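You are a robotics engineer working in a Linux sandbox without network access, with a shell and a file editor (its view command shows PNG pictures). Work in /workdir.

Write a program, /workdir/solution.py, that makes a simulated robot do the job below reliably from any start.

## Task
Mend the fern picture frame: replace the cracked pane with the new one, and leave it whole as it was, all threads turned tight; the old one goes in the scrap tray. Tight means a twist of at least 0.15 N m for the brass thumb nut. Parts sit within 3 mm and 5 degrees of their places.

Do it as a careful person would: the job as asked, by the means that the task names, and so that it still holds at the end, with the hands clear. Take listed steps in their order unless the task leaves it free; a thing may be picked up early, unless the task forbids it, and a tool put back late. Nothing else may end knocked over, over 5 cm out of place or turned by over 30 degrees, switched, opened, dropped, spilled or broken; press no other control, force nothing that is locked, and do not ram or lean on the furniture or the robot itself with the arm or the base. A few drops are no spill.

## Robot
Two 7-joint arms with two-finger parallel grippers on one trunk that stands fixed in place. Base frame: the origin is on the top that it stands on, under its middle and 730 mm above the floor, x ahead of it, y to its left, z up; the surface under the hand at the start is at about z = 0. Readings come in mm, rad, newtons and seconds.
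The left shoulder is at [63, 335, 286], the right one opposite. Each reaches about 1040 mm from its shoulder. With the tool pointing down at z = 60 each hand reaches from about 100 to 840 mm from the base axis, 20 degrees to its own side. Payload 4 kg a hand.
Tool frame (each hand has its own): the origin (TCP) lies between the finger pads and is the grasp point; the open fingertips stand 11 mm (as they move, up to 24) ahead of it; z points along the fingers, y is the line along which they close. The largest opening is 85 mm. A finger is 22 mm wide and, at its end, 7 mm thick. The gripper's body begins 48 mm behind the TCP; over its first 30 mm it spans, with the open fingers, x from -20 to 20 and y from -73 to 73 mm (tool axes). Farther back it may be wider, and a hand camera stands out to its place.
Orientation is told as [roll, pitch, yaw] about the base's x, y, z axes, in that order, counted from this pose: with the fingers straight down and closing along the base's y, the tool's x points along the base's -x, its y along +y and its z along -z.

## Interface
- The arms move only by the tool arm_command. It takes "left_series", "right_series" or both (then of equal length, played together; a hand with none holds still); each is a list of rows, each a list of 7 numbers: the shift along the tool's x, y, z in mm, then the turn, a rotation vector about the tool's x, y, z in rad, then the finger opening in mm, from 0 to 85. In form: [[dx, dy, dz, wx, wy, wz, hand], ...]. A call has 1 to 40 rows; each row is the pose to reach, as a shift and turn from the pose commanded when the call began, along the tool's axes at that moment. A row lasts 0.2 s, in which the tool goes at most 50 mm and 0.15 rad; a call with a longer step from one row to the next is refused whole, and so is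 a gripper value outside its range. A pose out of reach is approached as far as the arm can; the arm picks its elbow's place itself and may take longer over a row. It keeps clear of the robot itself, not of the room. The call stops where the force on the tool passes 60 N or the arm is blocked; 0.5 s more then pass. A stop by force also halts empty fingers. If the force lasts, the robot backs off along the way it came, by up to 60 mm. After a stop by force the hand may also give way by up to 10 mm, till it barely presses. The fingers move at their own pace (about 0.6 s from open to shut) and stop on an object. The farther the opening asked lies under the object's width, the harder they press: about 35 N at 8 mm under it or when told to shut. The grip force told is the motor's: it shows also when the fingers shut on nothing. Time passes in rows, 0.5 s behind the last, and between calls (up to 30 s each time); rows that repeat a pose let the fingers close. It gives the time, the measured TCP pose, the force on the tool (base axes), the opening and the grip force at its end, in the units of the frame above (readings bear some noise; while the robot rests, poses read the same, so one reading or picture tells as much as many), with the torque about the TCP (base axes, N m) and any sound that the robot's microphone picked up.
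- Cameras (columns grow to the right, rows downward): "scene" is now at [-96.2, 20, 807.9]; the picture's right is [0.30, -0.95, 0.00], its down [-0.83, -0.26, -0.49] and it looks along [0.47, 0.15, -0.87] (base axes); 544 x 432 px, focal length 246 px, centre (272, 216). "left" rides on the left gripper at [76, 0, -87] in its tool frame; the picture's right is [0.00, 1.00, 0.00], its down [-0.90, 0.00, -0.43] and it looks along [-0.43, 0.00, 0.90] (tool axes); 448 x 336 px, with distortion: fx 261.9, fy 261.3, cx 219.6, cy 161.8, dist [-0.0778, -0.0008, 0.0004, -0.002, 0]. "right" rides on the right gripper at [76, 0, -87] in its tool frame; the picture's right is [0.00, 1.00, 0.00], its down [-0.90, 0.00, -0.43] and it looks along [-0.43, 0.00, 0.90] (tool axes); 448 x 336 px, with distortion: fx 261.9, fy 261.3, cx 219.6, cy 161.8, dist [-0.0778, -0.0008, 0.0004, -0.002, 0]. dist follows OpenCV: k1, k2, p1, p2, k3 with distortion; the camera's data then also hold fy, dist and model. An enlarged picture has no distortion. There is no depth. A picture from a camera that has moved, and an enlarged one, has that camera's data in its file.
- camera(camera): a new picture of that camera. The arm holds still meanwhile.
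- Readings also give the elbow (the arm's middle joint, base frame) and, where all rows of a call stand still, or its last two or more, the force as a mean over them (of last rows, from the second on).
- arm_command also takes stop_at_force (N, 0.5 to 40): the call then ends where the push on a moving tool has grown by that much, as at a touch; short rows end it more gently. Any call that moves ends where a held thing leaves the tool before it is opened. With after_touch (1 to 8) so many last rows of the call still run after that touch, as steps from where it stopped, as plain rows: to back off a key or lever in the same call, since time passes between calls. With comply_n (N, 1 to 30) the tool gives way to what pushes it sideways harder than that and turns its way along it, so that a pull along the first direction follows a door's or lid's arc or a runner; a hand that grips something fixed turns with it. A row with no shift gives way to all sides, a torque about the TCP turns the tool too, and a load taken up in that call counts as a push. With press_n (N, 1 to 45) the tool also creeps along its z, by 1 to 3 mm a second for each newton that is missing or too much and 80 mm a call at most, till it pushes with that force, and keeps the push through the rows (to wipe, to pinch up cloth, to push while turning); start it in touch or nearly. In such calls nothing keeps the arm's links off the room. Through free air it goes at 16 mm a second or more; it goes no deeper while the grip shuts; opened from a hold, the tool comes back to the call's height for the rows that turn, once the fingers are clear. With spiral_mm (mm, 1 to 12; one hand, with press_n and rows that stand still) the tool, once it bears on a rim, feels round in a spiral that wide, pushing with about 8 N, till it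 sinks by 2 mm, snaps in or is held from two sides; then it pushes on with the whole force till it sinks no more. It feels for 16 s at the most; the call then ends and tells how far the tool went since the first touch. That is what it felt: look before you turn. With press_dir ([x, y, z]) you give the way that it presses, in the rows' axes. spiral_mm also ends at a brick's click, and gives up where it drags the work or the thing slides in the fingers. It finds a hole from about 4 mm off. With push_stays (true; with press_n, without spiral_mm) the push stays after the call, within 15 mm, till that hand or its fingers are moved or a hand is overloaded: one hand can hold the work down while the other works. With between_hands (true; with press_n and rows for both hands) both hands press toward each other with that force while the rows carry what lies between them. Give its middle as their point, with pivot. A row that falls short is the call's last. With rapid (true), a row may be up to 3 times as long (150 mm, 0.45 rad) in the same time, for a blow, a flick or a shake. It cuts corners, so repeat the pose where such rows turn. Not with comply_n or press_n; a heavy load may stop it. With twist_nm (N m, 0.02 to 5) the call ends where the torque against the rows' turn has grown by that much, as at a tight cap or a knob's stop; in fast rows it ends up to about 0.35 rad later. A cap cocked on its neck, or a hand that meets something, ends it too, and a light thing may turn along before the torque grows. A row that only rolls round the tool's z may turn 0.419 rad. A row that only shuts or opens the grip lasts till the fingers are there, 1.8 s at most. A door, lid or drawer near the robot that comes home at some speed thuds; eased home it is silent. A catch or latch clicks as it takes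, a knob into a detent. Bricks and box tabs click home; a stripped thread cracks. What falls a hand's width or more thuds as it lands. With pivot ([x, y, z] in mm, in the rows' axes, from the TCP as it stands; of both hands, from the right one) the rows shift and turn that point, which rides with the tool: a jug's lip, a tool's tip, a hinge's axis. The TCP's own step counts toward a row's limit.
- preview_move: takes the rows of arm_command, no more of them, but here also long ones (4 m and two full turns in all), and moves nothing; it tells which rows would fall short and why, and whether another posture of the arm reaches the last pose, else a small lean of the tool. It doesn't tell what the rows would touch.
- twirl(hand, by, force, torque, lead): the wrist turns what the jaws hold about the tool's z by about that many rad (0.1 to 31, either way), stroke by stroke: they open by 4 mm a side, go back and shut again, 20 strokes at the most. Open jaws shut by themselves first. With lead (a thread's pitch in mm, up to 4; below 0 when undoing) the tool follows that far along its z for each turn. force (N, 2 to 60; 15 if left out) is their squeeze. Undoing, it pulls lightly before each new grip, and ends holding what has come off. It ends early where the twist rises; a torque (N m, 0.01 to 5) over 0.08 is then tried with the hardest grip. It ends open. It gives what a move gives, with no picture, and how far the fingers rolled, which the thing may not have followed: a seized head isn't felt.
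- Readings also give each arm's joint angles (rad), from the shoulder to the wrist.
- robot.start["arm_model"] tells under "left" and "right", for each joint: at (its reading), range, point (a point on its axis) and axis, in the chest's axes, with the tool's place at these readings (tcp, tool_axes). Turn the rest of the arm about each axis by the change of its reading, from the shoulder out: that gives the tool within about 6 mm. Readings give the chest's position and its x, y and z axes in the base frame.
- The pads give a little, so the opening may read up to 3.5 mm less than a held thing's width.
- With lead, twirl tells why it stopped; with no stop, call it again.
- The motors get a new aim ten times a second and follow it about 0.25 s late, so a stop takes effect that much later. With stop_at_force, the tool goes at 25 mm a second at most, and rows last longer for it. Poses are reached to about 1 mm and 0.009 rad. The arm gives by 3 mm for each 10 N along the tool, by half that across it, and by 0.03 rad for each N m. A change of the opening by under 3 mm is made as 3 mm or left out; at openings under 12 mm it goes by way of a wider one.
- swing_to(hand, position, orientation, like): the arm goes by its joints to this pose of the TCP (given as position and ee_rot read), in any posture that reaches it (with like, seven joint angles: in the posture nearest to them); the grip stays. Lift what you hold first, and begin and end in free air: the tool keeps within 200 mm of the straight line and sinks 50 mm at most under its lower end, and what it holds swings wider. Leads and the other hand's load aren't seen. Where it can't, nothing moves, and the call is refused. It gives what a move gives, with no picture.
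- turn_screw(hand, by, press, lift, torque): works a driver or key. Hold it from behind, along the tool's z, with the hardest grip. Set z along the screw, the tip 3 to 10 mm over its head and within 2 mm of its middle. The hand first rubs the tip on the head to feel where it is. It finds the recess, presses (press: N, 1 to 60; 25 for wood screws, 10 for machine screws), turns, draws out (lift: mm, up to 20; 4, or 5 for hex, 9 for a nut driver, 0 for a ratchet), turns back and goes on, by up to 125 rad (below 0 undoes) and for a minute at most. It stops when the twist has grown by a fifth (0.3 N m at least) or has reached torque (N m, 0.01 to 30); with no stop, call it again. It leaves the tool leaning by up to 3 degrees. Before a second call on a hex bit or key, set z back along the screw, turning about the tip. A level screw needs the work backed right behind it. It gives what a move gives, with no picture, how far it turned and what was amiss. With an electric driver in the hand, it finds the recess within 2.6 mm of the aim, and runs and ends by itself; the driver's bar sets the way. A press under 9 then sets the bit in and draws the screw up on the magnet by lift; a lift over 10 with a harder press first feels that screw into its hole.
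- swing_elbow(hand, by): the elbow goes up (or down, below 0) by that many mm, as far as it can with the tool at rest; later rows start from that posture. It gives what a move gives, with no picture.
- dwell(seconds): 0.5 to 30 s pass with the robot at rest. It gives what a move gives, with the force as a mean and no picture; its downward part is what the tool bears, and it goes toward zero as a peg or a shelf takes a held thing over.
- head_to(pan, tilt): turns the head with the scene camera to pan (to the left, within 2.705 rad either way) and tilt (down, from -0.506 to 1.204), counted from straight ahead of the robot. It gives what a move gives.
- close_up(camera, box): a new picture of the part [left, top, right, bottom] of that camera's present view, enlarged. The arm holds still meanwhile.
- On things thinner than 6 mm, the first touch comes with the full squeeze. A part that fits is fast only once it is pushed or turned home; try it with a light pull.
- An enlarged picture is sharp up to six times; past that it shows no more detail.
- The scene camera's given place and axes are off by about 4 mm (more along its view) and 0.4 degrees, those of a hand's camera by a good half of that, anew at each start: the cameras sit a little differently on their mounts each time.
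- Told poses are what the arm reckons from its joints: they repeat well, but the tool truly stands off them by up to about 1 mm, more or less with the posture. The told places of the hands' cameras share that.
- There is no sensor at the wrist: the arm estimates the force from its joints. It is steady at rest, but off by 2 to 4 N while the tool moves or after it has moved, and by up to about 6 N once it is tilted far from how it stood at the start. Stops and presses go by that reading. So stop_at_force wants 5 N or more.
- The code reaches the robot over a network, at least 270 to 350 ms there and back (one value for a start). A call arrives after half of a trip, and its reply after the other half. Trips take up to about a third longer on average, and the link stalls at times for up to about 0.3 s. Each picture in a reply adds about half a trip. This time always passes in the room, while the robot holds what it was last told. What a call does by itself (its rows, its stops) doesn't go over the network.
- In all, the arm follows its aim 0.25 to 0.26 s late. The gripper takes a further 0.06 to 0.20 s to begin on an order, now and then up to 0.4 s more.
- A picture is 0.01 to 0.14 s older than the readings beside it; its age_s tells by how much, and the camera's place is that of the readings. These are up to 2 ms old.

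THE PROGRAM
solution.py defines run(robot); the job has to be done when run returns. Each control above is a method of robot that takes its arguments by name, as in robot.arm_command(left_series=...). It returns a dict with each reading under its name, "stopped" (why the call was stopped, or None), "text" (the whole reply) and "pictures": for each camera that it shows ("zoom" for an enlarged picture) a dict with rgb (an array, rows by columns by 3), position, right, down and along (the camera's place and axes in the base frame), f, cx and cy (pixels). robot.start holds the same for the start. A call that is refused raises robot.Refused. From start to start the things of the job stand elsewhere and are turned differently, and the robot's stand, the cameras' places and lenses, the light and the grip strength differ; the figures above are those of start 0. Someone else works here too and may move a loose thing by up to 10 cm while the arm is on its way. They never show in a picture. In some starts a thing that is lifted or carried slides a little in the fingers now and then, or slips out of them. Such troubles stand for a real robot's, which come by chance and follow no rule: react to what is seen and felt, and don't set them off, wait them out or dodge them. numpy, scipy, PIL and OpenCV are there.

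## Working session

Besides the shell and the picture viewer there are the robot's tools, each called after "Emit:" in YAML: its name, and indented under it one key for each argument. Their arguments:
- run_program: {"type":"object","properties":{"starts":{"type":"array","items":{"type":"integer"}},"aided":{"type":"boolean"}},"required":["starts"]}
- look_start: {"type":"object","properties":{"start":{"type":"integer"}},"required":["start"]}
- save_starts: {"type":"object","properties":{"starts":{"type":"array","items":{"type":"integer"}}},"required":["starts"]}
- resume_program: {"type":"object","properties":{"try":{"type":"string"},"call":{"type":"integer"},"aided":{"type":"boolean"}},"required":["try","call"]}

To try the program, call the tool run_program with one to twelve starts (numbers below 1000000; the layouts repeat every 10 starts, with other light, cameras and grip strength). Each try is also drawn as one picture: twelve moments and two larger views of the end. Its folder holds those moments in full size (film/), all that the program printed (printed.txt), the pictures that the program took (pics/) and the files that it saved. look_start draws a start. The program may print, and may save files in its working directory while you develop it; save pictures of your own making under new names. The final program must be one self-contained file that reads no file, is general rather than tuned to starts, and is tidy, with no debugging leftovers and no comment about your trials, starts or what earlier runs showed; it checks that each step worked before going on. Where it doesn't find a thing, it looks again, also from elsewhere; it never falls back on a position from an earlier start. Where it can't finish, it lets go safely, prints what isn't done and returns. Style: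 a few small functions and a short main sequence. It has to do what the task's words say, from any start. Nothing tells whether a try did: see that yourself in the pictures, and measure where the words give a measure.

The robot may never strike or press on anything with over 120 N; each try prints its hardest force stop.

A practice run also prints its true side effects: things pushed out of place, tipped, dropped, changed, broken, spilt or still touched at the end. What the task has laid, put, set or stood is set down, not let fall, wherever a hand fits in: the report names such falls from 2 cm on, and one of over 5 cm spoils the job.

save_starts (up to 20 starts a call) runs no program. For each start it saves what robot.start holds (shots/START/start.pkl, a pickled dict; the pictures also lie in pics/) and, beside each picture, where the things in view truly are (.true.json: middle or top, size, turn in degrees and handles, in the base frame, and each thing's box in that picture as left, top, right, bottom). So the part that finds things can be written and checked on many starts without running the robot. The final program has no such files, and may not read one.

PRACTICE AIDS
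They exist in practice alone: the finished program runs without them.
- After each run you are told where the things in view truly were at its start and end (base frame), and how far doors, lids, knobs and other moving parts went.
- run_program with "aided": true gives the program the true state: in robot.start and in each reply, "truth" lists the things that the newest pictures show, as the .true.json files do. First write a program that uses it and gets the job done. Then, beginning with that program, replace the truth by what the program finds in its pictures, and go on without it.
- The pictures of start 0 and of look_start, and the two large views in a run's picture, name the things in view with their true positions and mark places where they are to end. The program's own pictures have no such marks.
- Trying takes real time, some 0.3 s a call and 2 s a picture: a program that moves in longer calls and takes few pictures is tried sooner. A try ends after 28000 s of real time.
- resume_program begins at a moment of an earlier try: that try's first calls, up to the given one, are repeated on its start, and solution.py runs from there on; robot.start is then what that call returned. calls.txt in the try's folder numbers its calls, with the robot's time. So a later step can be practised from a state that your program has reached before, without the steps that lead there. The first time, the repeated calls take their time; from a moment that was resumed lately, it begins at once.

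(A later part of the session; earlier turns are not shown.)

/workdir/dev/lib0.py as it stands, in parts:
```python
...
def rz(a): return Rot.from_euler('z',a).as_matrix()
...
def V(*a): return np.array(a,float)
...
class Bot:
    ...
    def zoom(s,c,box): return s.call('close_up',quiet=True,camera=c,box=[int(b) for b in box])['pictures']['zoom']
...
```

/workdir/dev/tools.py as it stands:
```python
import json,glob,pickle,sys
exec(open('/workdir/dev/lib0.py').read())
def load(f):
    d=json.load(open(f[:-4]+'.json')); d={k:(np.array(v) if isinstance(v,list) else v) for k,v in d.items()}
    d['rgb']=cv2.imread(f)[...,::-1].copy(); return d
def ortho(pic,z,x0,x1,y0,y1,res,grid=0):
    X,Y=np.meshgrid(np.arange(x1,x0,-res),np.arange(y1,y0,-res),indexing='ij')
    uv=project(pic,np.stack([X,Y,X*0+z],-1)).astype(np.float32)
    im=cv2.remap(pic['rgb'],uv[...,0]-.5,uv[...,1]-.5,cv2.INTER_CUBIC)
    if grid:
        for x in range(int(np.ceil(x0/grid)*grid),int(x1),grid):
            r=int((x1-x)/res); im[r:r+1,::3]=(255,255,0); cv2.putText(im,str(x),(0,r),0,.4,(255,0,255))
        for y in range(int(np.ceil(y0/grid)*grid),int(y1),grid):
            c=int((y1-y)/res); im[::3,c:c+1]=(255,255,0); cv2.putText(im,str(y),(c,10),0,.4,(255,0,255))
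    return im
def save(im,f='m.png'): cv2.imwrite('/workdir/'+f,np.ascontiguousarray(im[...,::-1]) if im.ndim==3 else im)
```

View /workdir/m.png

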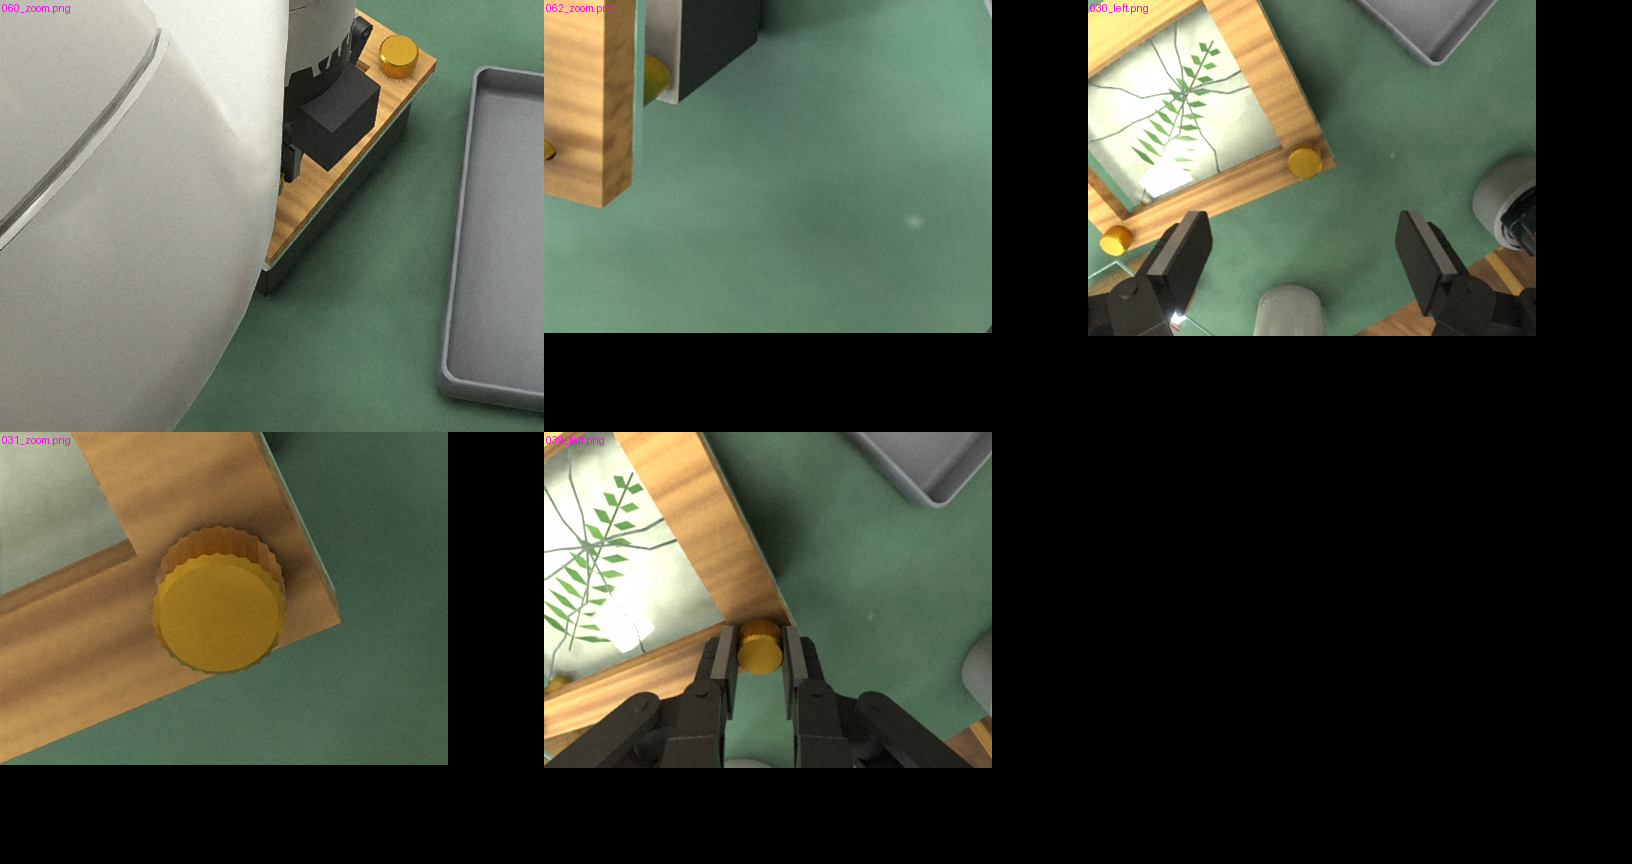

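Emit:
run_program:
  starts: [10,11,12,13,14,15,16,17,18,19]
  aided: true

```text
start 10: the program ran to its end; ended at 28 s after 14 calls; force stops 0; side effects: none; picture: runs/007_start10/film.png
truly, at the start (base frame, mm): fern picture middle [329.0, 172.0, 46.0], turned -111.0 degrees; new pane middle [239.0, 457.0, 66.0], turned -104.0 degrees; oak rim middle [329.0, 172.0, 77.0], turned -111.0 degrees; brass thumb nut middle [301.0, 276.0, 90.0], turned -111.0 degrees; brass thumb nut middle [239.0, 112.0, 90.0], turned -111.0 degrees; brass thumb nut middle [419.0, 232.0, 90.0], turned -111.0 degrees; brass thumb nut middle [357.0, 67.0, 90.0], turned -111.0 degrees; cracked pane middle [329.0, 172.0, 69.0], turned -111.0 degrees; scrap top [319.0, -119.0, 4.0], turned -82.0 degrees; glazing leaflet middle [603.0, -83.0, 133.0], turned -93.0 degrees; easel leaflet middle [637.0, 431.0, 133.0], turned -90.0 degrees; scrap tray middle [319.0, -119.0, 15.0], turned -82.0 degrees; felted block middle [239.0, 457.0, 32.0], turned -104.0 degrees
truly, at the end (base frame, mm): fern picture middle [329.0, 172.0, 46.0], turned -111.0 degrees; new pane middle [239.0, 457.0, 66.0], turned -104.0 degrees; oak rim middle [329.0, 172.0, 77.0], turned -111.0 degrees; brass thumb nut middle [301.0, 276.0, 90.0], turned -111.0 degrees; brass thumb nut middle [239.0, 112.0, 90.0], turned -111.0 degrees; brass thumb nut middle [419.0, 232.0, 90.0], turned -111.0 degrees; brass thumb nut middle [357.0, 67.0, 90.0], turned -111.0 degrees; cracked pane middle [329.0, 172.0, 69.0], turned -111.0 degrees; scrap top [319.0, -119.0, 4.0], turned -82.0 degrees; felted block middle [239.0, 457.0, 32.0], turned -104.0 degrees; easel leaflet middle [637.0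, 431.0, 133.0], turned -90.0 degrees; red team shirt middle [316.0, -389.0, 35.0], its own corners (two of the hem, then the upper outer ends) [[236.0, -383.0, 2.0], [315.0, -363.0, 1.0], [334.0, -487.0, 1.0], [256.0, -316.0, 3.0]], the middle of its top edge [408.0, -441.0, 2.0], 18% lying open; shipping label middle [183.0, 761.0, 75.0], turned -90.0 degrees; label feeder middle [209.0, 761.0, 38.0], turned -90.0 degrees; scrap tray middle [319.0, -119.0, 15.0], turned -82.0 degrees; glazing leaflet middle [603.0, -83.0, 133.0], turned -93.0 degrees
head_to right {'pan': 0.25, 'tilt': 1.15} t 1.3 [453.1, -77.4, 342.0] [0.0, 0.0, -0.001] [0.0, 0.0, 0.0] [-0.01, 0.0, 0.0] 85.2 0.1 [0.363, 0.396, -0.323, 1.269, 0.122, 1.494, 2.468] None []
dict_keys([])
swing_to left {} t 10.3 [60.1, 680.2, 400.3] [0.002, 0.0, -1.569] [-1.4, -2.3, 2.3] [0.42, -0.29, -0.14] 85.2 0.0 [-1.559, 0.084, 0.019, 1.471, -0.003, 1.585, 0.005] None []
swing_to right {} t 18.7 [380.0, -300.3, 399.6] [0.0, -0.002, -3.14] [-0.4, 1.7, 1.6] [-0.18, 0.0, -0.14] 85.2 0.0 [0.175, 0.016, 0.087, 1.546, 0.0, 1.58, -0.086] None []
swing_to left {} t 26.1 [329.2, 457.0, 299.7] [-0.002, -0.006, 3.136] [-0.9, -1.7, 1.3] [0.37, -0.09, 0.03] 85.2 0.1 [-0.674, 0.005, -0.234, 1.88, 0.005, 1.258, 0.443] None []

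start 11: the program ran to its end; ended at 26 s after 14 calls; force stops 0; side effects: none; picture: runs/007_start11/film.png
truly, at the start (base frame, mm): fern picture middle [291.0, 217.0, 46.0], turned -117.0 degrees; new pane middle [312.0, 544.0, 66.0], turned -93.0 degrees; oak rim middle [291.0, 217.0, 77.0], turned -117.0 degrees; brass thumb nut middle [275.0, 324.0, 90.0], turned -117.0 degrees; brass thumb nut middle [195.0, 168.0, 90.0], turned -117.0 degrees; brass thumb nut middle [387.0, 267.0, 90.0], turned -117.0 degrees; brass thumb nut middle [307.0, 110.0, 90.0], turned -117.0 degrees; cracked pane middle [291.0, 217.0, 69.0], turned -117.0 degrees; scrap top [334.0, -97.0, 4.0], turned -117.0 degrees; easel leaflet middle [637.0, 431.0, 133.0], turned -90.0 degrees; scrap tray middle [334.0, -97.0, 15.0], turned -117.0 degrees; glazing leaflet middle [631.0, -40.0, 133.0], turned -89.0 degrees; felted block middle [312.0, 544.0, 32.0], turned -93.0 degrees
truly, at the end (base frame, mm): fern picture middle [291.0, 217.0, 46.0], turned -117.0 degrees; new pane middle [312.0, 544.0, 66.0], turned -93.0 degrees; oak rim middle [291.0, 217.0, 77.0], turned -117.0 degrees; brass thumb nut middle [275.0, 324.0, 90.0], turned -117.0 degrees; brass thumb nut middle [195.0, 168.0, 90.0], turned -117.0 degrees; brass thumb nut middle [387.0, 267.0, 90.0], turned -117.0 degrees; brass thumb nut middle [307.0, 110.0, 90.0], turned -117.0 degrees; cracked pane middle [291.0, 217.0, 69.0], turned -117.0 degrees; scrap top [334.0, -97.0, 4.0], turned -117.0 degrees; felted block middle [312.0, 544.0, 32.0], turned -93.0 degrees; easel leaflet middle [637.0, 431.0, 133.0], turned -90.0 degrees; red team shirt middle [316.0, -389.0, 35.0], its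 own corners (two of the hem, then the upper outer ends) [[236.0, -383.0, 2.0], [315.0, -363.0, 1.0], [334.0, -487.0, 1.0], [256.0, -316.0, 3.0]], the middle of its top edge [408.0, -441.0, 2.0], 18% lying open; shipping label middle [183.0, 761.0, 75.0], turned -90.0 degrees; label feeder middle [209.0, 761.0, 38.0], turned -90.0 degrees; scrap tray middle [334.0, -97.0, 15.0], turned -117.0 degrees
head_to right {'pan': 0.25, 'tilt': 1.15} t 1.3 [375.5, 21.5, 336.1] [0.0, 0.0, 0.0] [-0.2, 0.1, 0.1] [-0.01, -0.02, -0.02] 85.2 0.0 [0.84, 0.387, 0.007, 1.278, -0.003, 1.477, 2.307] None []
dict_keys([])
swing_to left {} t 9.2 [59.8, 679.9, 399.5] [0.002, -0.002, -1.573] [0.0, -0.4, -1.1] [0.31, 0.21, 0.06] 85.2 0.1 [-1.534, 0.084, 0.047, 1.473, -0.005, 1.585, 0.01] None []
swing_to right {} t 17.1 [379.9, -299.7, 400.0] [0.0, 0.002, 3.141] [-1.8, 1.3, -1.3] [-0.29, -0.1, 0.04] 85.2 0.0 [0.241, 0.01, 0.152, 1.552, 0.0, 1.578, -0.089] None []
swing_to left {} t 24.0 [402.6, 543.6, 300.0] [-0.004, -0.005, -3.14] [-0.4, -0.1, -0.8] [0.13, 0.12, -0.01] 85.2 0.0 [-0.557, 0.244, 0.002, 1.599, 0.005, 1.3, 0.555] None []

start 12: the program ran to its end; ended at 25 s after 13 calls; force stops 0; side effects: none; picture: runs/007_start12/film.png
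truly, at the start (base frame, mm): fern picture middle [253.0, 218.0, 46.0], turned -111.0 degrees; new pane middle [286.0, 538.0, 66.0], turned -95.0 degrees; oak rim middle [253.0, 218.0, 77.0], turned -111.0 degrees; brass thumb nut middle [227.0, 323.0, 90.0], turned -111.0 degrees; brass thumb nut middle [162.0, 159.0, 90.0], turned -111.0 degrees; brass thumb nut middle [344.0, 277.0, 90.0], turned -111.0 degrees; brass thumb nut middle [280.0, 113.0, 90.0], turned -111.0 degrees; cracked pane middle [253.0, 218.0, 69.0], turned -111.0 degrees; scrap top [331.0, -53.0, 4.0], turned -91.0 degrees; felted block middle [286.0, 538.0, 32.0], turned -95.0 degrees; easel leaflet middle [637.0, 431.0, 133.0], turned -90.0 degrees; scrap tray middle [331.0, -53.0, 15.0], turned -91.0 degrees; glazing leaflet middle [554.0, -122.0, 133.0], turned -90.0 degrees; shipping label middle [183.0, 761.0, 75.0], turned -90.0 degrees; label feeder middle [209.0, 761.0, 38.0], turned -90.0 degrees; red tape gun middle [247.0, 905.0, 29.0], turned 2.0 degrees
truly, at the end (base frame, mm): fern picture middle [253.0, 218.0, 46.0], turned -111.0 degrees; new pane middle [286.0, 538.0, 66.0], turned -95.0 degrees; oak rim middle [253.0, 218.0, 77.0], turned -111.0 degrees; brass thumb nut middle [227.0, 323.0, 90.0], turned -111.0 degrees; brass thumb nut middle [162.0, 159.0, 90.0], turned -111.0 degrees; brass thumb nut middle [344.0, 277.0, 90.0], turned -111.0 degrees; brass thumb nut middle [280.0, 113.0, 90.0], turned -111.0 degrees; cracked pane middle [253.0, 218.0, 69.0], turned -111.0 degrees; scrap top [331.0, -53.0, 4.0], turned -91.0 degrees; felted block middle [286.0, 538.0, 32.0], turned -95.0 degrees; easel leaflet middle [637.0, 431.0, 133.0], turned -90.0 degrees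; shipping label middle [183.0, 761.0, 75.0], turned -90.0 degrees; label feeder middle [209.0, 761.0, 38.0], turned -90.0 degrees; red team shirt middle [316.0, -389.0, 35.0], its own corners (two of the hem, then the upper outer ends) [[236.0, -383.0, 2.0], [315.0, -363.0, 1.0], [334.0, -487.0, 1.0], [256.0, -316.0, 3.0]], the middle of its top edge [408.0, -441.0, 2.0], 18% lying open; glazing leaflet middle [554.0, -122.0, 133.0], turned -90.0 degrees
head_to right {'pan': 0.25, 'tilt': 1.15} t 1.3 [372.0, 57.6, 331.7] [0.002, 0.0, -0.002] [0.0, 0.0, 0.0] [0.0, 0.0, -0.01] 85.0 0.0 [0.913, 0.45, 0.038, 1.194, -0.019, 1.496, 2.264] None []
dict_keys([])
swing_to left {} t 9.1 [59.6, 679.7, 399.9] [0.004, -0.002, -1.57] [-0.7, -0.7, 0.9] [0.24, -0.2, -0.07] 85.0 0.1 [-1.524, 0.084, 0.061, 1.473, -0.007, 1.587, 0.014] None []
swing_to right {} t 16.9 [379.6, -299.6, 400.1] [-0.002, 0.0, 3.142] [-1.2, -0.1, -1.0] [0.03, -0.1, 0.08] 85.0 0.0 [0.234, 0.012, 0.148, 1.548, -0.003, 1.581, -0.086] None []
swing_to left {} t 23.3 [376.0, 538.1, 299.6] [-0.002, -0.002, 3.138] [0.6, -0.4, -1.6] [0.03, 0.06, -0.05] 85.0 0.1 [-0.614, 0.187, -0.037, 1.676, 0.009, 1.279, 0.579] None []

start 13: the program ran to its end; ended at 26 s after 14 calls; force stops 0; side effects: none; picture: runs/007_start13/film.png
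truly, at the start (base frame, mm): fern picture middle [331.0, 185.0, 46.0], turned -66.0 degrees; new pane middle [221.0, 462.0, 66.0], turned -87.0 degrees; oak rim middle [331.0, 185.0, 77.0], turned -66.0 degrees; brass thumb nut middle [237.0, 239.0, 90.0], turned -66.0 degrees; brass thumb nut middle [310.0, 79.0, 90.0], turned -66.0 degrees; brass thumb nut middle [352.0, 291.0, 90.0], turned -66.0 degrees; brass thumb nut middle [424.0, 131.0, 90.0], turned -66.0 degrees; cracked pane middle [331.0, 185.0, 69.0], turned -66.0 degrees; scrap top [308.0, -119.0, 4.0], turned -78.0 degrees; glazing leaflet middle [599.0, -54.0, 133.0], turned -88.0 degrees; easel leaflet middle [637.0, 431.0, 133.0], turned -90.0 degrees; scrap tray middle [308.0, -119.0, 15.0], turned -78.0 degrees; felted block middle [221.0, 462.0, 32.0], turned -87.0 degrees
truly, at the end (base frame, mm): fern picture middle [331.0, 185.0, 46.0], turned -66.0 degrees; new pane middle [221.0, 462.0, 66.0], turned -87.0 degrees; oak rim middle [331.0, 185.0, 77.0], turned -66.0 degrees; brass thumb nut middle [237.0, 239.0, 90.0], turned -66.0 degrees; brass thumb nut middle [310.0, 79.0, 90.0], turned -66.0 degrees; brass thumb nut middle [352.0, 291.0, 90.0], turned -66.0 degrees; brass thumb nut middle [424.0, 131.0, 90.0], turned -66.0 degrees; cracked pane middle [331.0, 185.0, 69.0], turned -66.0 degrees; scrap top [308.0, -119.0, 4.0], turned -78.0 degrees; felted block middle [221.0, 462.0, 32.0], turned -87.0 degrees; red team shirt middle [316.0, -389.0, 35.0], its own corners (two of the hem, then the upper outer ends) [[236.0, -383.0, 2.0], [315.0, -363.0, 1.0], [334.0, -487.0, 1.0], [256.0, -316.0, 3.0]], the middle of its top edge [408.0, -441.0, 2.0], 18% lying open; easel leaflet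 middle [637.0, 431.0, 133.0], turned -90.0 degrees; shipping label middle [183.0, 761.0, 75.0], turned -90.0 degrees; label feeder middle [209.0, 761.0, 38.0], turned -90.0 degrees; scrap tray middle [308.0, -119.0, 15.0], turned -78.0 degrees
head_to right {'pan': 0.25, 'tilt': 1.15} t 1.2 [374.9, -31.3, 357.8] [0.002, 0.0, -0.002] [0.0, 0.0, 0.0] [0.01, 0.0, 0.01] 85.2 0.1 [0.744, 0.29, -0.017, 1.349, 0.003, 1.501, 2.381] None []
dict_keys([])
swing_to left {} t 9.3 [60.2, 679.9, 400.1] [-0.002, 0.0, -1.571] [0.8, -1.1, 1.3] [0.19, 0.17, 0.13] 85.2 0.0 [-1.646, 0.087, -0.08, 1.468, 0.009, 1.587, -0.005] None []
swing_to right {} t 17.4 [379.5, -299.7, 399.3] [0.0, 0.002, -3.142] [-1.6, 2.0, 0.4] [-0.22, -0.09, -0.15] 85.2 0.1 [0.262, 0.009, 0.173, 1.555, -0.002, 1.576, -0.087] None []
swing_to left {} t 24.7 [310.9, 462.2, 300.0] [-0.006, 0.004, -3.14] [1.0, -0.8, 0.3] [0.11, 0.15, 0.11] 85.2 0.1 [-0.513, -0.04, -0.024, 1.923, 0.002, 1.253, 0.485] None []

start 14: the program ran to its end; ended at 27 s after 14 calls; force stops 0; side effects: none; picture: runs/007_start14/film.png
truly, at the start (base frame, mm): fern picture middle [200.0, 172.0, 46.0], turned -104.0 degrees; new pane middle [281.0, 525.0, 66.0], turned -61.0 degrees; oak rim middle [200.0, 172.0, 77.0], turned -104.0 degrees; brass thumb nut middle [159.0, 272.0, 90.0], turned -104.0 degrees; brass thumb nut middle [118.0, 101.0, 90.0], turned -104.0 degrees; brass thumb nut middle [282.0, 242.0, 90.0], turned -104.0 degrees; brass thumb nut middle [240.0, 71.0, 90.0], turned -104.0 degrees; cracked pane middle [200.0, 172.0, 69.0], turned -104.0 degrees; scrap top [321.0, -101.0, 4.0], turned -90.0 degrees; felted block middle [281.0, 525.0, 32.0], turned -61.0 degrees; scrap tray middle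 [321.0, -101.0, 15.0], turned -90.0 degrees; easel leaflet middle [637.0, 431.0, 133.0], turned -90.0 degrees; glazing leaflet middle [586.0, -143.0, 133.0], turned -77.0 degrees; shipping label middle [183.0, 761.0, 75.0], turned -90.0 degrees; label feeder middle [209.0, 761.0, 38.0], turned -90.0 degrees
truly, at the end (base frame, mm): fern picture middle [200.0, 172.0, 46.0], turned -104.0 degrees; new pane middle [281.0, 525.0, 66.0], turned -61.0 degrees; oak rim middle [200.0, 172.0, 77.0], turned -104.0 degrees; brass thumb nut middle [159.0, 272.0, 90.0], turned -104.0 degrees; brass thumb nut middle [118.0, 101.0, 90.0], turned -104.0 degrees; brass thumb nut middle [282.0, 242.0, 90.0], turned -104.0 degrees; brass thumb nut middle [240.0, 71.0, 90.0], turned -104.0 degrees; cracked pane middle [200.0, 172.0, 69.0], turned -104.0 degrees; scrap top [321.0, -101.0, 4.0], turned -90.0 degrees; felted block middle [281.0, 525.0, 32.0], turned -61.0 degrees; easel leaflet middle [637.0, 431.0, 133.0], turned -90.0 degrees; shipping label middle [183.0, 761.0, 75.0], turned -90.0 degrees; red team shirt middle [316.0, -389.0, 35.0], its own corners (two of the hem, then the upper outer ends) [[236.0, -383.0, 2.0], [315.0, -363.0, 1.0], [334.0, -487.0, 1.0], [256.0, -316.0, 3.0]], the middle of its top edge [408.0, -441.0, 2.0], 18% lying open; label feeder middle [209.0, 761.0, 38.0], turned -90.0 degrees; glazing leaflet middle [586.0, -143.0, 133.0], turned -77.0 degrees; scrap tray middle [321.0, -101.0, 15.0], turned -90.0 degrees
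head_to right {'pan': 0.25, 'tilt': 1.15} t 1.3 [372.1, 51.8, 256.3] [0.0, 0.002, 0.0] [0.2, -0.3, 0.0] [0.04, 0.04, 0.01] 85.2 0.2 [0.881, 0.476, 0.0, 1.396, 0.0, 1.269, 2.26] None []
dict_keys([])
swing_to left {} t 9.7 [59.9, 680.1, 400.1] [0.002, -0.003, -1.567] [1.8, -0.4, 0.0] [0.2, 0.29, 0.13] 85.2 0.1 [-1.539, 0.087, 0.04, 1.47, -0.005, 1.59, 0.005] None []
swing_to right {} t 17.5 [380.5, -300.6, 399.8] [-0.004, 0.0, 3.14] [0.5, 0.8, 0.6] [-0.09, 0.17, -0.04] 85.2 0.1 [0.216, 0.012, 0.136, 1.55, -0.005, 1.578, -0.084] None []
swing_to left {} t 24.9 [371.2, 524.7, 300.4] [0.0, 0.002, 3.142] [1.6, -0.6, -0.6] [0.21, 0.29, -0.18] 85.2 0.0 [-0.609, 0.159, -0.054, 1.707, 0.007, 1.274, 0.555] None []

start 15: the program ran to its end; ended at 28 s after 14 calls; force stops 0; side effects: none; picture: runs/007_start15/film.png
truly, at the start (base frame, mm): fern picture middle [192.0, 193.0, 46.0], turned -88.0 degrees; new pane middle [271.0, 465.0, 66.0], turned -75.0 degrees; oak rim middle [192.0, 193.0, 77.0], turned -88.0 degrees; brass thumb nut middle [127.0, 279.0, 90.0], turned -88.0 degrees; brass thumb nut middle [132.0, 103.0, 90.0], turned -88.0 degrees; brass thumb nut middle [253.0, 283.0, 90.0], turned -88.0 degrees; brass thumb nut middle [258.0, 107.0, 90.0], turned -88.0 degrees; cracked pane middle [192.0, 193.0, 69.0], turned -88.0 degrees; scrap top [287.0, -112.0, 4.0], turned -108.0 degrees; red team shirt middle [316.0, -389.0, 35.0], its own corners (two of the hem, then the upper outer ends) [[236.0, -383.0, 2.0], [315.0, -363.0, 1.0], [334.0, -487.0, 1.0], [256.0, -316.0, 3.0]], the middle of its top edge [409.0, -441.0, 2.0], 18% lying open; felted block middle [271.0, 465.0, 32.0], turned -75.0 degrees; easel leaflet middle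 [637.0, 431.0, 133.0], turned -90.0 degrees; glazing leaflet middle [621.0, -24.0, 133.0], turned -86.0 degrees; scrap tray middle [287.0, -112.0, 15.0], turned -108.0 degrees; shipping label middle [183.0, 761.0, 75.0], turned -90.0 degrees; label feeder middle [209.0, 761.0, 38.0], turned -90.0 degrees
truly, at the end (base frame, mm): fern picture middle [192.0, 193.0, 46.0], turned -88.0 degrees; new pane middle [271.0, 465.0, 66.0], turned -75.0 degrees; oak rim middle [192.0, 193.0, 77.0], turned -88.0 degrees; brass thumb nut middle [127.0, 279.0, 90.0], turned -88.0 degrees; brass thumb nut middle [132.0, 103.0, 90.0], turned -88.0 degrees; brass thumb nut middle [253.0, 283.0, 90.0], turned -88.0 degrees; brass thumb nut middle [258.0, 107.0, 90.0], turned -88.0 degrees; cracked pane middle [192.0, 193.0, 69.0], turned -88.0 degrees; scrap top [287.0, -112.0, 4.0], turned -108.0 degrees; felted block middle [271.0, 465.0, 32.0], turned -75.0 degrees; easel leaflet middle [637.0, 431.0, 133.0], turned -90.0 degrees; red team shirt middle [316.0, -389.0, 35.0], its own corners (two of the hem, then the upper outer ends) [[236.0, -383.0, 2.0], [315.0, -363.0, 1.0], [334.0, -487.0, 1.0], [256.0, -316.0, 3.0]], the middle of its top edge [409.0, -441.0, 2.0], 18% lying open; shipping label middle [183.0, 761.0, 75.0], turned -90.0 degrees; label feeder middle [209.0, 761.0, 38.0], turned -90.0 degrees; scrap tray middle [287.0, -112.0, 15.0], turned -108.0 degrees
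head_to right {'pan': 0.25, 'tilt': 1.15} t 1.3 [498.7, -335.2, 244.0] [0.0, 0.002, 0.0] [0.1, 0.0, 0.1] [0.01, 0.01, 0.0] 85.2 0.0 [0.616, 0.471, 0.941, 1.639, -0.398, 1.239, -2.733] None []
dict_keys([])
swing_to left {} t 9.3 [60.1, 679.8, 400.2] [0.0, 0.002, -1.569] [1.0, -1.6, -0.3] [0.25, 0.04, -0.05] 85.2 0.1 [-1.56, 0.082, 0.016, 1.473, -0.002, 1.583, 0.003] None []
swing_to right {} t 17.9 [380.4, -300.0, 400.4] [-0.003, -0.001, 3.14] [0.1, 0.7, 0.3] [-0.11, 0.03, -0.07] 85.2 0.2 [0.295, 0.014, 0.215, 1.546, -0.007, 1.583, -0.082] None []
swing_to left {} t 26.0 [360.9, 464.7, 299.6] [-0.004, 0.003, 3.14] [1.3, -1.0, -1.4] [0.15, 0.27, -0.01] 85.2 0.0 [-0.478, 0.07, -0.058, 1.812, 0.007, 1.253, 0.419] None []

start 16: the program ran to its end; ended at 28 s after 14 calls; force stops 0; side effects: none; picture: runs/007_start16/film.png
truly, at the start (base frame, mm): fern picture middle [196.0, 20.0, 46.0], turned -99.0 degrees; new pane middle [235.0, 339.0, 66.0], turned -98.0 degrees; oak rim middle [196.0, 20.0, 77.0], turned -99.0 degrees; brass thumb nut middle [147.0, 117.0, 90.0], turned -99.0 degrees; brass thumb nut middle [120.0, -57.0, 90.0], turned -99.0 degrees; brass thumb nut middle [271.0, 98.0, 90.0], turned -99.0 degrees; brass thumb nut middle [245.0, -76.0, 90.0], turned -99.0 degrees; cracked pane middle [196.0, 20.0, 69.0], turned -99.0 degrees; scrap top [285.0, -275.0, 4.0], turned -88.0 degrees; easel leaflet middle [587.0, 281.0, 133.0], turned -90.0 degrees; glazing leaflet middle [557.0, -205.0, 133.0], turned -85.0 degrees; scrap tray middle [285.0, -275.0, 15.0], turned -88.0 degrees; red team shirt middle [266.0, -539.0, 35.0], its own corners (two of the hem, then the upper outer ends) [[186.0, -533.0, 2.0], [265.0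, -513.0, 1.0], [284.0, -637.0, 1.0], [206.0, -466.0, 3.0]], the middle of its top edge [359.0, -591.0, 2.0], 18% lying open
truly, at the end (base frame, mm): fern picture middle [196.0, 20.0, 46.0], turned -99.0 degrees; new pane middle [235.0, 339.0, 66.0], turned -98.0 degrees; oak rim middle [196.0, 20.0, 77.0], turned -99.0 degrees; brass thumb nut middle [147.0, 117.0, 90.0], turned -99.0 degrees; brass thumb nut middle [120.0, -57.0, 90.0], turned -99.0 degrees; brass thumb nut middle [271.0, 98.0, 90.0], turned -99.0 degrees; brass thumb nut middle [245.0, -76.0, 90.0], turned -99.0 degrees; cracked pane middle [196.0, 20.0, 69.0], turned -99.0 degrees; scrap top [285.0, -275.0, 4.0], turned -88.0 degrees; felted block middle [235.0, 339.0, 32.0], turned -98.0 degrees; easel leaflet middle [587.0, 281.0, 133.0], turned -90.0 degrees; glazing leaflet middle [557.0, -205.0, 133.0], turned -85.0 degrees; shipping label middle [133.0, 611.0, 75.0], turned -90.0 degrees; scrap tray middle [285.0, -275.0, 15.0], turned -88.0 degrees; label feeder middle [159.0, 611.0, 38.0], turned -90.0 degrees
head_to right {'pan': 0.25, 'tilt': 1.15} t 1.3 [346.2, -302.2, 363.3] [0.002, -0.002, 0.002] [0.1, 0.0, 0.1] [0.01, 0.0, 0.0] 85.3 0.1 [1.894, -0.569, 1.093, 1.761, 0.501, 1.653, 2.313] None []
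dict_keys([])
swing_to left {} t 9.4 [60.0, 680.0, 399.7] [0.0, -0.004, -1.572] [0.6, -0.2, -2.3] [0.0, -0.04, 0.07] 85.3 0.1 [-1.567, 0.087, 0.009, 1.47, 0.0, 1.588, 0.007] None []
swing_to right {} t 17.4 [380.1, -299.8, 400.2] [0.003, -0.004, -3.138] [-0.5, 0.7, 1.0] [-0.09, -0.07, 0.08] 85.3 0.1 [0.374, 0.012, 0.286, 1.548, 0.0, 1.585, -0.084] None []
swing_to left {} t 25.9 [324.7, 338.6, 300.0] [0.0, -0.004, 3.138] [0.8, 0.6, -4.2] [-0.09, 0.17, 0.09] 85.3 0.1 [-0.087, -0.079, -0.045, 1.96, -0.003, 1.264, 0.045] None []

start 17: the program ran to its end; ended at 25 s after 13 calls; force stops 0; side effects: none; picture: runs/007_start17/film.png
truly, at the start (base frame, mm): fern picture middle [231.0, 278.0, 46.0], turned -68.0 degrees; new pane middle [281.0, 627.0, 66.0], turned -67.0 degrees; oak rim middle [231.0, 278.0, 77.0], turned -68.0 degrees; brass thumb nut middle [140.0, 336.0, 90.0], turned -68.0 degrees; brass thumb nut middle [205.0, 172.0, 90.0], turned -68.0 degrees; brass thumb nut middle [322.0, 219.0, 90.0], turned -68.0 degrees; cracked pane middle [231.0, 278.0, 69.0], turned -68.0 degrees; scrap top [306.0, -23.0, 4.0], turned -70.0 degrees; red team shirt middle [316.0, -289.0, 35.0], its own corners (two of the hem, then the upper outer ends) [[236.0, -283.0, 2.0], [315.0, -263.0, 1.0], [334.0, -387.0, 1.0], [256.0, -216.0, 3.0]], the middle of its top edge [409.0, -341.0, 2.0], 18% lying open; easel leaflet middle [637.0, 531.0, 133.0], turned -90.0 degrees; felted block middle [281.0, 627.0, 32.0], turned -67.0 degrees; glazing leaflet middle [573.0, 55.0, 133.0], turned -90.0 degrees; scrap tray middle [306.0, -23.0, 15.0], turned -70.0 degrees
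truly, at the end (base frame, mm): fern picture middle [231.0, 278.0, 46.0], turned -68.0 degrees; new pane middle [281.0, 627.0, 66.0], turned -67.0 degrees; oak rim middle [231.0, 278.0, 77.0], turned -68.0 degrees; brass thumb nut middle [140.0, 336.0, 90.0], turned -68.0 degrees; brass thumb nut middle [205.0, 172.0, 90.0], turned -68.0 degrees; brass thumb nut middle [256.0, 383.0, 90.0], turned -68.0 degrees; brass thumb nut middle [322.0, 219.0, 90.0], turned -68.0 degrees; cracked pane middle [231.0, 278.0, 69.0], turned -68.0 degrees; scrap top [306.0, -23.0, 4.0], turned -70.0 degrees; felted block middle [281.0, 627.0, 32.0], turned -67.0 degrees; easel leaflet middle [637.0, 531.0, 133.0], turned -90.0 degrees; red team shirt middle [316.0, -289.0, 35.0], its own corners (two of the hem, then the upper outer ends) [[236.0, -283.0, 2.0], [315.0, -263.0, 1.0], [334.0, -387.0, 1.0], [256.0, -216.0, 3.0]], the middle of its top edge [409.0, -341.0, 2.0], 18% lying open; shipping label middle [183.0, 861.0, 75.0], turned -90.0 degrees; label feeder middle [209.0, 861.0, 38.0], turned -90.0 degrees
head_to right {'pan': 0.25, 'tilt': 1.15} t 1.4 [499.0, -335.2, 244.1] [0.0, 0.0, 0.0] [0.1, 0.0, 0.0] [0.0, 0.01, 0.0] 85.3 0.0 [0.595, 0.461, 0.906, 1.637, -0.38, 1.232, -2.752] None []
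dict_keys([])
swing_to left {} t 9.2 [59.9, 680.0, 400.5] [0.004, 0.0, -1.567] [1.0, -2.4, -0.2] [0.48, 0.11, 0.0] 85.3 0.2 [-1.548, 0.082, 0.035, 1.473, -0.007, 1.585, 0.007] None []
swing_to right {} t 17.8 [379.9, -299.8, 400.1] [-0.003, 0.0, 3.14] [0.6, -0.7, -0.9] [0.12, 0.1, 0.14] 85.3 0.1 [0.25, 0.012, 0.166, 1.548, -0.005, 1.581, -0.086] None []
swing_to left {} t 23.6 [371.5, 626.5, 299.7] [-0.003, 0.0, 3.138] [0.5, 0.5, 0.2] [-0.24, 0.0, -0.08] 85.3 0.1 [-0.763, 0.302, 0.0, 1.52, 0.003, 1.318, 0.764] None []

start 18: the program ran to its end; ended at 25 s after 13 calls; force stops 0; side effects: none; picture: runs/007_start18/film.png
truly, at the start (base frame, mm): fern picture middle [279.0, 266.0, 46.0], turned -119.0 degrees; new pane middle [302.0, 625.0, 66.0], turned -60.0 degrees; oak rim middle [279.0, 266.0, 77.0], turned -119.0 degrees; brass thumb nut middle [267.0, 373.0, 90.0], turned -119.0 degrees; brass thumb nut middle [182.0, 220.0, 90.0], turned -119.0 degrees; brass thumb nut middle [377.0, 312.0, 90.0], turned -119.0 degrees; brass thumb nut middle [292.0, 158.0, 90.0], turned -119.0 degrees; cracked pane middle [279.0, 266.0, 69.0], turned -119.0 degrees; scrap top [312.0, -39.0, 4.0], turned -83.0 degrees; felted block middle [302.0, 625.0, 32.0], turned -60.0 degrees; easel leaflet middle [637.0, 531.0, 133.0], turned -90.0 degrees; glazing leaflet middle [603.0, 85.0, 133.0], turned -87.0 degrees; scrap tray middle [312.0, -39.0, 15.0], turned -83.0 degrees; shipping label middle [183.0, 861.0, 75.0], turned -90.0 degrees; label feeder middle [209.0, 861.0, 38.0], turned -90.0 degrees
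truly, at the end (base frame, mm): fern picture middle [279.0, 266.0, 46.0], turned -119.0 degrees; new pane middle [302.0, 625.0, 66.0], turned -60.0 degrees; oak rim middle [279.0, 266.0, 77.0], turned -119.0 degrees; brass thumb nut middle [267.0, 373.0, 90.0], turned -119.0 degrees; brass thumb nut middle [182.0, 220.0, 90.0], turned -119.0 degrees; brass thumb nut middle [377.0, 312.0, 90.0], turned -119.0 degrees; brass thumb nut middle [292.0, 158.0, 90.0], turned -119.0 degrees; cracked pane middle [279.0, 266.0, 69.0], turned -119.0 degrees; scrap top [312.0, -39.0, 4.0], turned -83.0 degrees; felted block middle [302.0, 625.0, 32.0], turned -60.0 degrees; easel leaflet middle [637.0, 531.0, 133.0], turned -90.0 degrees; red team shirt middle [316.0, -289.0, 35.0], its own corners (two of the hem, then the upper outer ends) [[236.0, -283.0, 2.0], [315.0, -263.0, 1.0], [334.0, -387.0, 1.0], [256.0, -216.0, 3.0]], the middle of its top edge [409.0, -341.0, 2.0], 18% lying open; shipping label middle [183.0, 861.0, 75.0], turned -90.0 degrees; label feeder middle [209.0, 861.0, 38.0], turned -90.0 degrees
head_to right {'pan': 0.25, 'tilt': 1.15} t 1.4 [369.8, 67.3, 336.2] [0.0, 0.0, 0.0] [0.0, 0.0, 0.1] [-0.01, 0.01, 0.0] 85.3 0.0 [0.911, 0.468, 0.01, 1.154, -0.005, 1.52, 2.239] None []
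dict_keys([])
swing_to left {} t 9.1 [60.0, 679.7, 400.1] [0.002, 0.002, -1.569] [1.5, 1.0, 0.7] [-0.02, 0.36, 0.07] 85.3 0.1 [-1.499, 0.082, 0.087, 1.477, -0.009, 1.583, 0.012] None []
swing_to right {} t 16.8 [380.3, -300.8, 399.9] [0.002, -0.002, -3.138] [-1.2, 1.4, 0.3] [-0.09, -0.34, 0.01] 85.3 0.0 [0.199, 0.016, 0.112, 1.546, 0.0, 1.581, -0.082] None []
swing_to left {} t 22.9 [391.9, 624.4, 299.0] [0.0, -0.001, 3.14] [-0.7, 0.8, 1.2] [-0.2, -0.02, 0.08] 85.3 0.1 [-0.719, 0.337, 0.012, 1.473, -0.003, 1.333, 0.733] None []

start 19: the program ran to its end; ended at 29 s after 14 calls; force stops 0; side effects: none; picture: runs/007_start19/film.png
truly, at the start (base frame, mm): fern picture middle [183.0, -13.0, 46.0], turned -104.0 degrees; new pane middle [280.0, 277.0, 66.0], turned -112.0 degrees; oak rim middle [183.0, -13.0, 77.0], turned -104.0 degrees; brass thumb nut middle [144.0, 88.0, 90.0], turned -104.0 degrees; brass thumb nut middle [100.0, -82.0, 90.0], turned -104.0 degrees; brass thumb nut middle [266.0, 57.0, 90.0], turned -104.0 degrees; brass thumb nut middle [222.0, -114.0, 90.0], turned -104.0 degrees; cracked pane middle [183.0, -13.0, 69.0], turned -104.0 degrees; scrap top [315.0, -300.0, 4.0], turned -71.0 degrees; red team shirt middle [316.0, -589.0, 35.0], its own corners (two of the hem, then the upper outer ends) [[236.0, -583.0, 2.0], [315.0, -563.0, 1.0], [334.0, -687.0, 1.0], [256.0, -516.0, 3.0]], the middle of its top edge [408.0, -641.0, 2.0], 18% lying open; scrap tray middle [315.0, -300.0, 15.0], turned -71.0 degrees; glazing leaflet middle [608.0, -266.0, 133.0], turned -92.0 degrees; easel leaflet middle [637.0, 231.0, 133.0], turned -90.0 degrees
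truly, at the end (base frame, mm): fern picture middle [183.0, -13.0, 46.0], turned -104.0 degrees; new pane middle [280.0, 277.0, 66.0], turned -112.0 degrees; oak rim middle [183.0, -13.0, 77.0], turned -104.0 degrees; brass thumb nut middle [144.0, 88.0, 90.0], turned -104.0 degrees; brass thumb nut middle [100.0, -82.0, 90.0], turned -104.0 degrees; brass thumb nut middle [266.0, 57.0, 90.0], turned -104.0 degrees; brass thumb nut middle [222.0, -114.0, 90.0], turned -104.0 degrees; cracked pane middle [183.0, -13.0, 69.0], turned -104.0 degrees; scrap top [315.0, -300.0, 4.0], turned -71.0 degrees; felted block middle [280.0, 277.0, 32.0], turned -112.0 degrees; easel leaflet middle [637.0, 231.0, 133.0], turned -90.0 degrees; glazing leaflet middle [608.0, -266.0, 133.0], turned -92.0 degrees; scrap tray middle [315.0, -300.0, 15.0], turned -71.0 degrees; shipping label middle [183.0, 561.0, 75.0], turned -90.0 degrees; label feeder middle [209.0, 561.0, 38.0], turned -90.0 degrees
truly, parts that move: brown carton right bottom flap turns from 90 (shut) to 0 (open) degrees: -0 at the start, -0 to -0 on the way, -0 at the end
head_to right {'pan': 0.25, 'tilt': 1.15} t 1.3 [399.5, -473.5, 297.4] [0.0, 0.0, -0.002] [-0.3, -0.6, 0.2] [0.15, -0.04, 0.0] 85.1 0.1 [0.164, 0.18, 0.681, 1.728, -0.117, 1.276, -2.601] None []
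dict_keys([])
swing_to left {} t 9.3 [60.0, 679.8, 400.1] [0.002, 0.005, -1.574] [0.1, -0.6, 0.8] [0.01, 0.07, -0.01] 85.1 0.1 [-1.56, 0.08, 0.017, 1.477, -0.002, 1.58, 0.01] None []
swing_to right {} t 17.6 [380.2, -299.8, 400.4] [0.002, 0.0, -3.14] [1.0, -3.0, -0.4] [0.57, 0.11, -0.02] 85.1 0.1 [0.288, 0.012, 0.201, 1.548, 0.0, 1.581, -0.086] None []
swing_to left {} t 27.0 [369.8, 276.8, 299.8] [0.002, 0.0, 3.14] [-0.7, 0.3, 1.0] [-0.18, -0.02, -0.06] 85.1 0.1 [0.063, 0.038, -0.106, 1.847, 0.003, 1.257, -0.169] None []
```

```bash
cd /workdir; ls runs
```

```text
002_start5
003_start0
004_start0
005_start0
006_start0
007_start10
007_start11
007_start12
007_start13
007_start14
007_start15
007_start16
007_start17
007_start18
007_start19
```

```bash
cd /workdir; ls runs/007_start10/pics/*.png | xargs -n1 basename | tr '\n' ' '; python3 - <<'E'
exec(open('dev/tools.py').read())
out=[]
for s in range(10,20):
    F=sorted(glob.glob(f'runs/007_start{s}/pics/*zoom.png'))[:3]
    im=ortho(load(sorted(glob.glob(f'runs/007_start{s}/pics/*scene.png'))[1]),0,-100,780,-780,900,2.2)
    for f in F:
        o=ortho(load(f),0,-100,780,-780,900,2.2); m=cv2.erode((o.sum(2)>0).astype('u1'),np.ones((5,5)))>0; im[m]=o[m]
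    out.append(im)
save(np.vstack([np.hstack(out[i:i+2]) for i in range(0,10,2)]))
E
```

```text
000_left.png 000_right.png 000_scene.png 006_scene.png 007_zoom.png 008_zoom.png 009_zoom.png 010_zoom.png 011_zoom.png 012_zoom.png 015_left.png 016_zoom.png 017_zoom.png 
```

View /workdir/m.png

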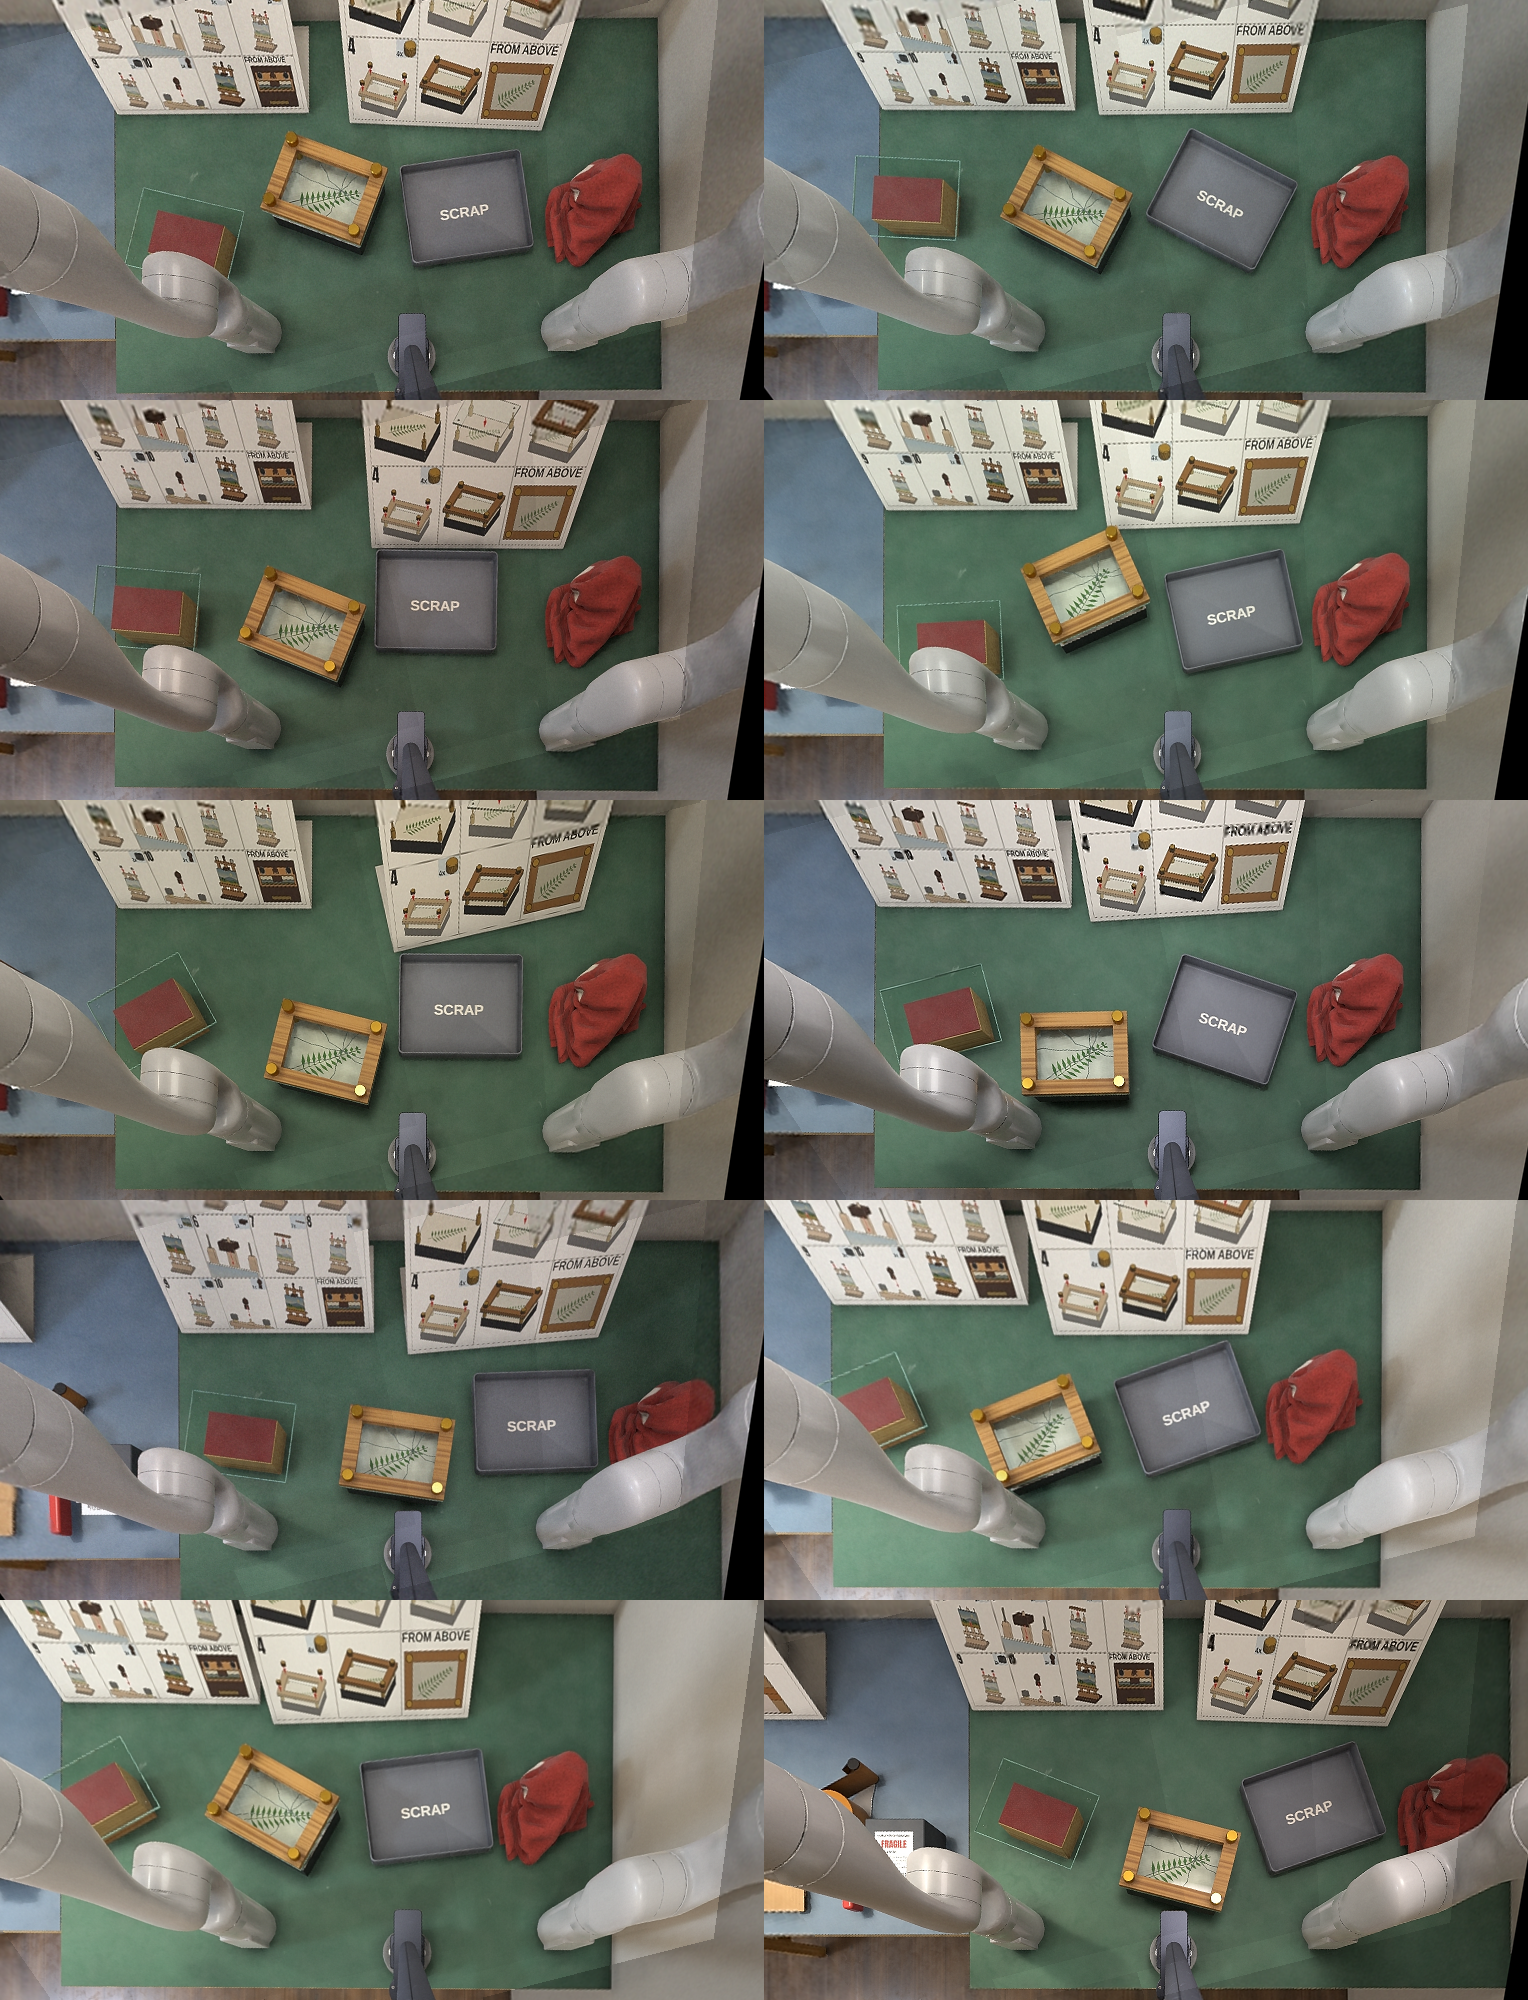

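```bash
cd /workdir; python3 - <<'E'
exec(open('dev/tools.py').read())
out=[]
for s,c,yaw in ((10,(239,457),-14),(14,(281,525),29),(16,(235,339),-8)):
    F=sorted(glob.glob(f'runs/007_start{s}/pics/*zoom.png'))
    h=V(*c,0)+rz(np.radians(yaw))@V(63,88,0)
    a=load(F[-2])['rgb']; a=cv2.resize(a,(533,400))
    o=ortho(load(F[-1]),68,h[0]-20,h[0]+20,h[1]-20,h[1]+20,.1)[:400,:400].copy()
    cv2.line(o,(10,10),(110,10),(255,255,0),2)
    out.append(np.hstack([a,o]))
save(np.vstack(out))
E
```

```text
(no output)
```

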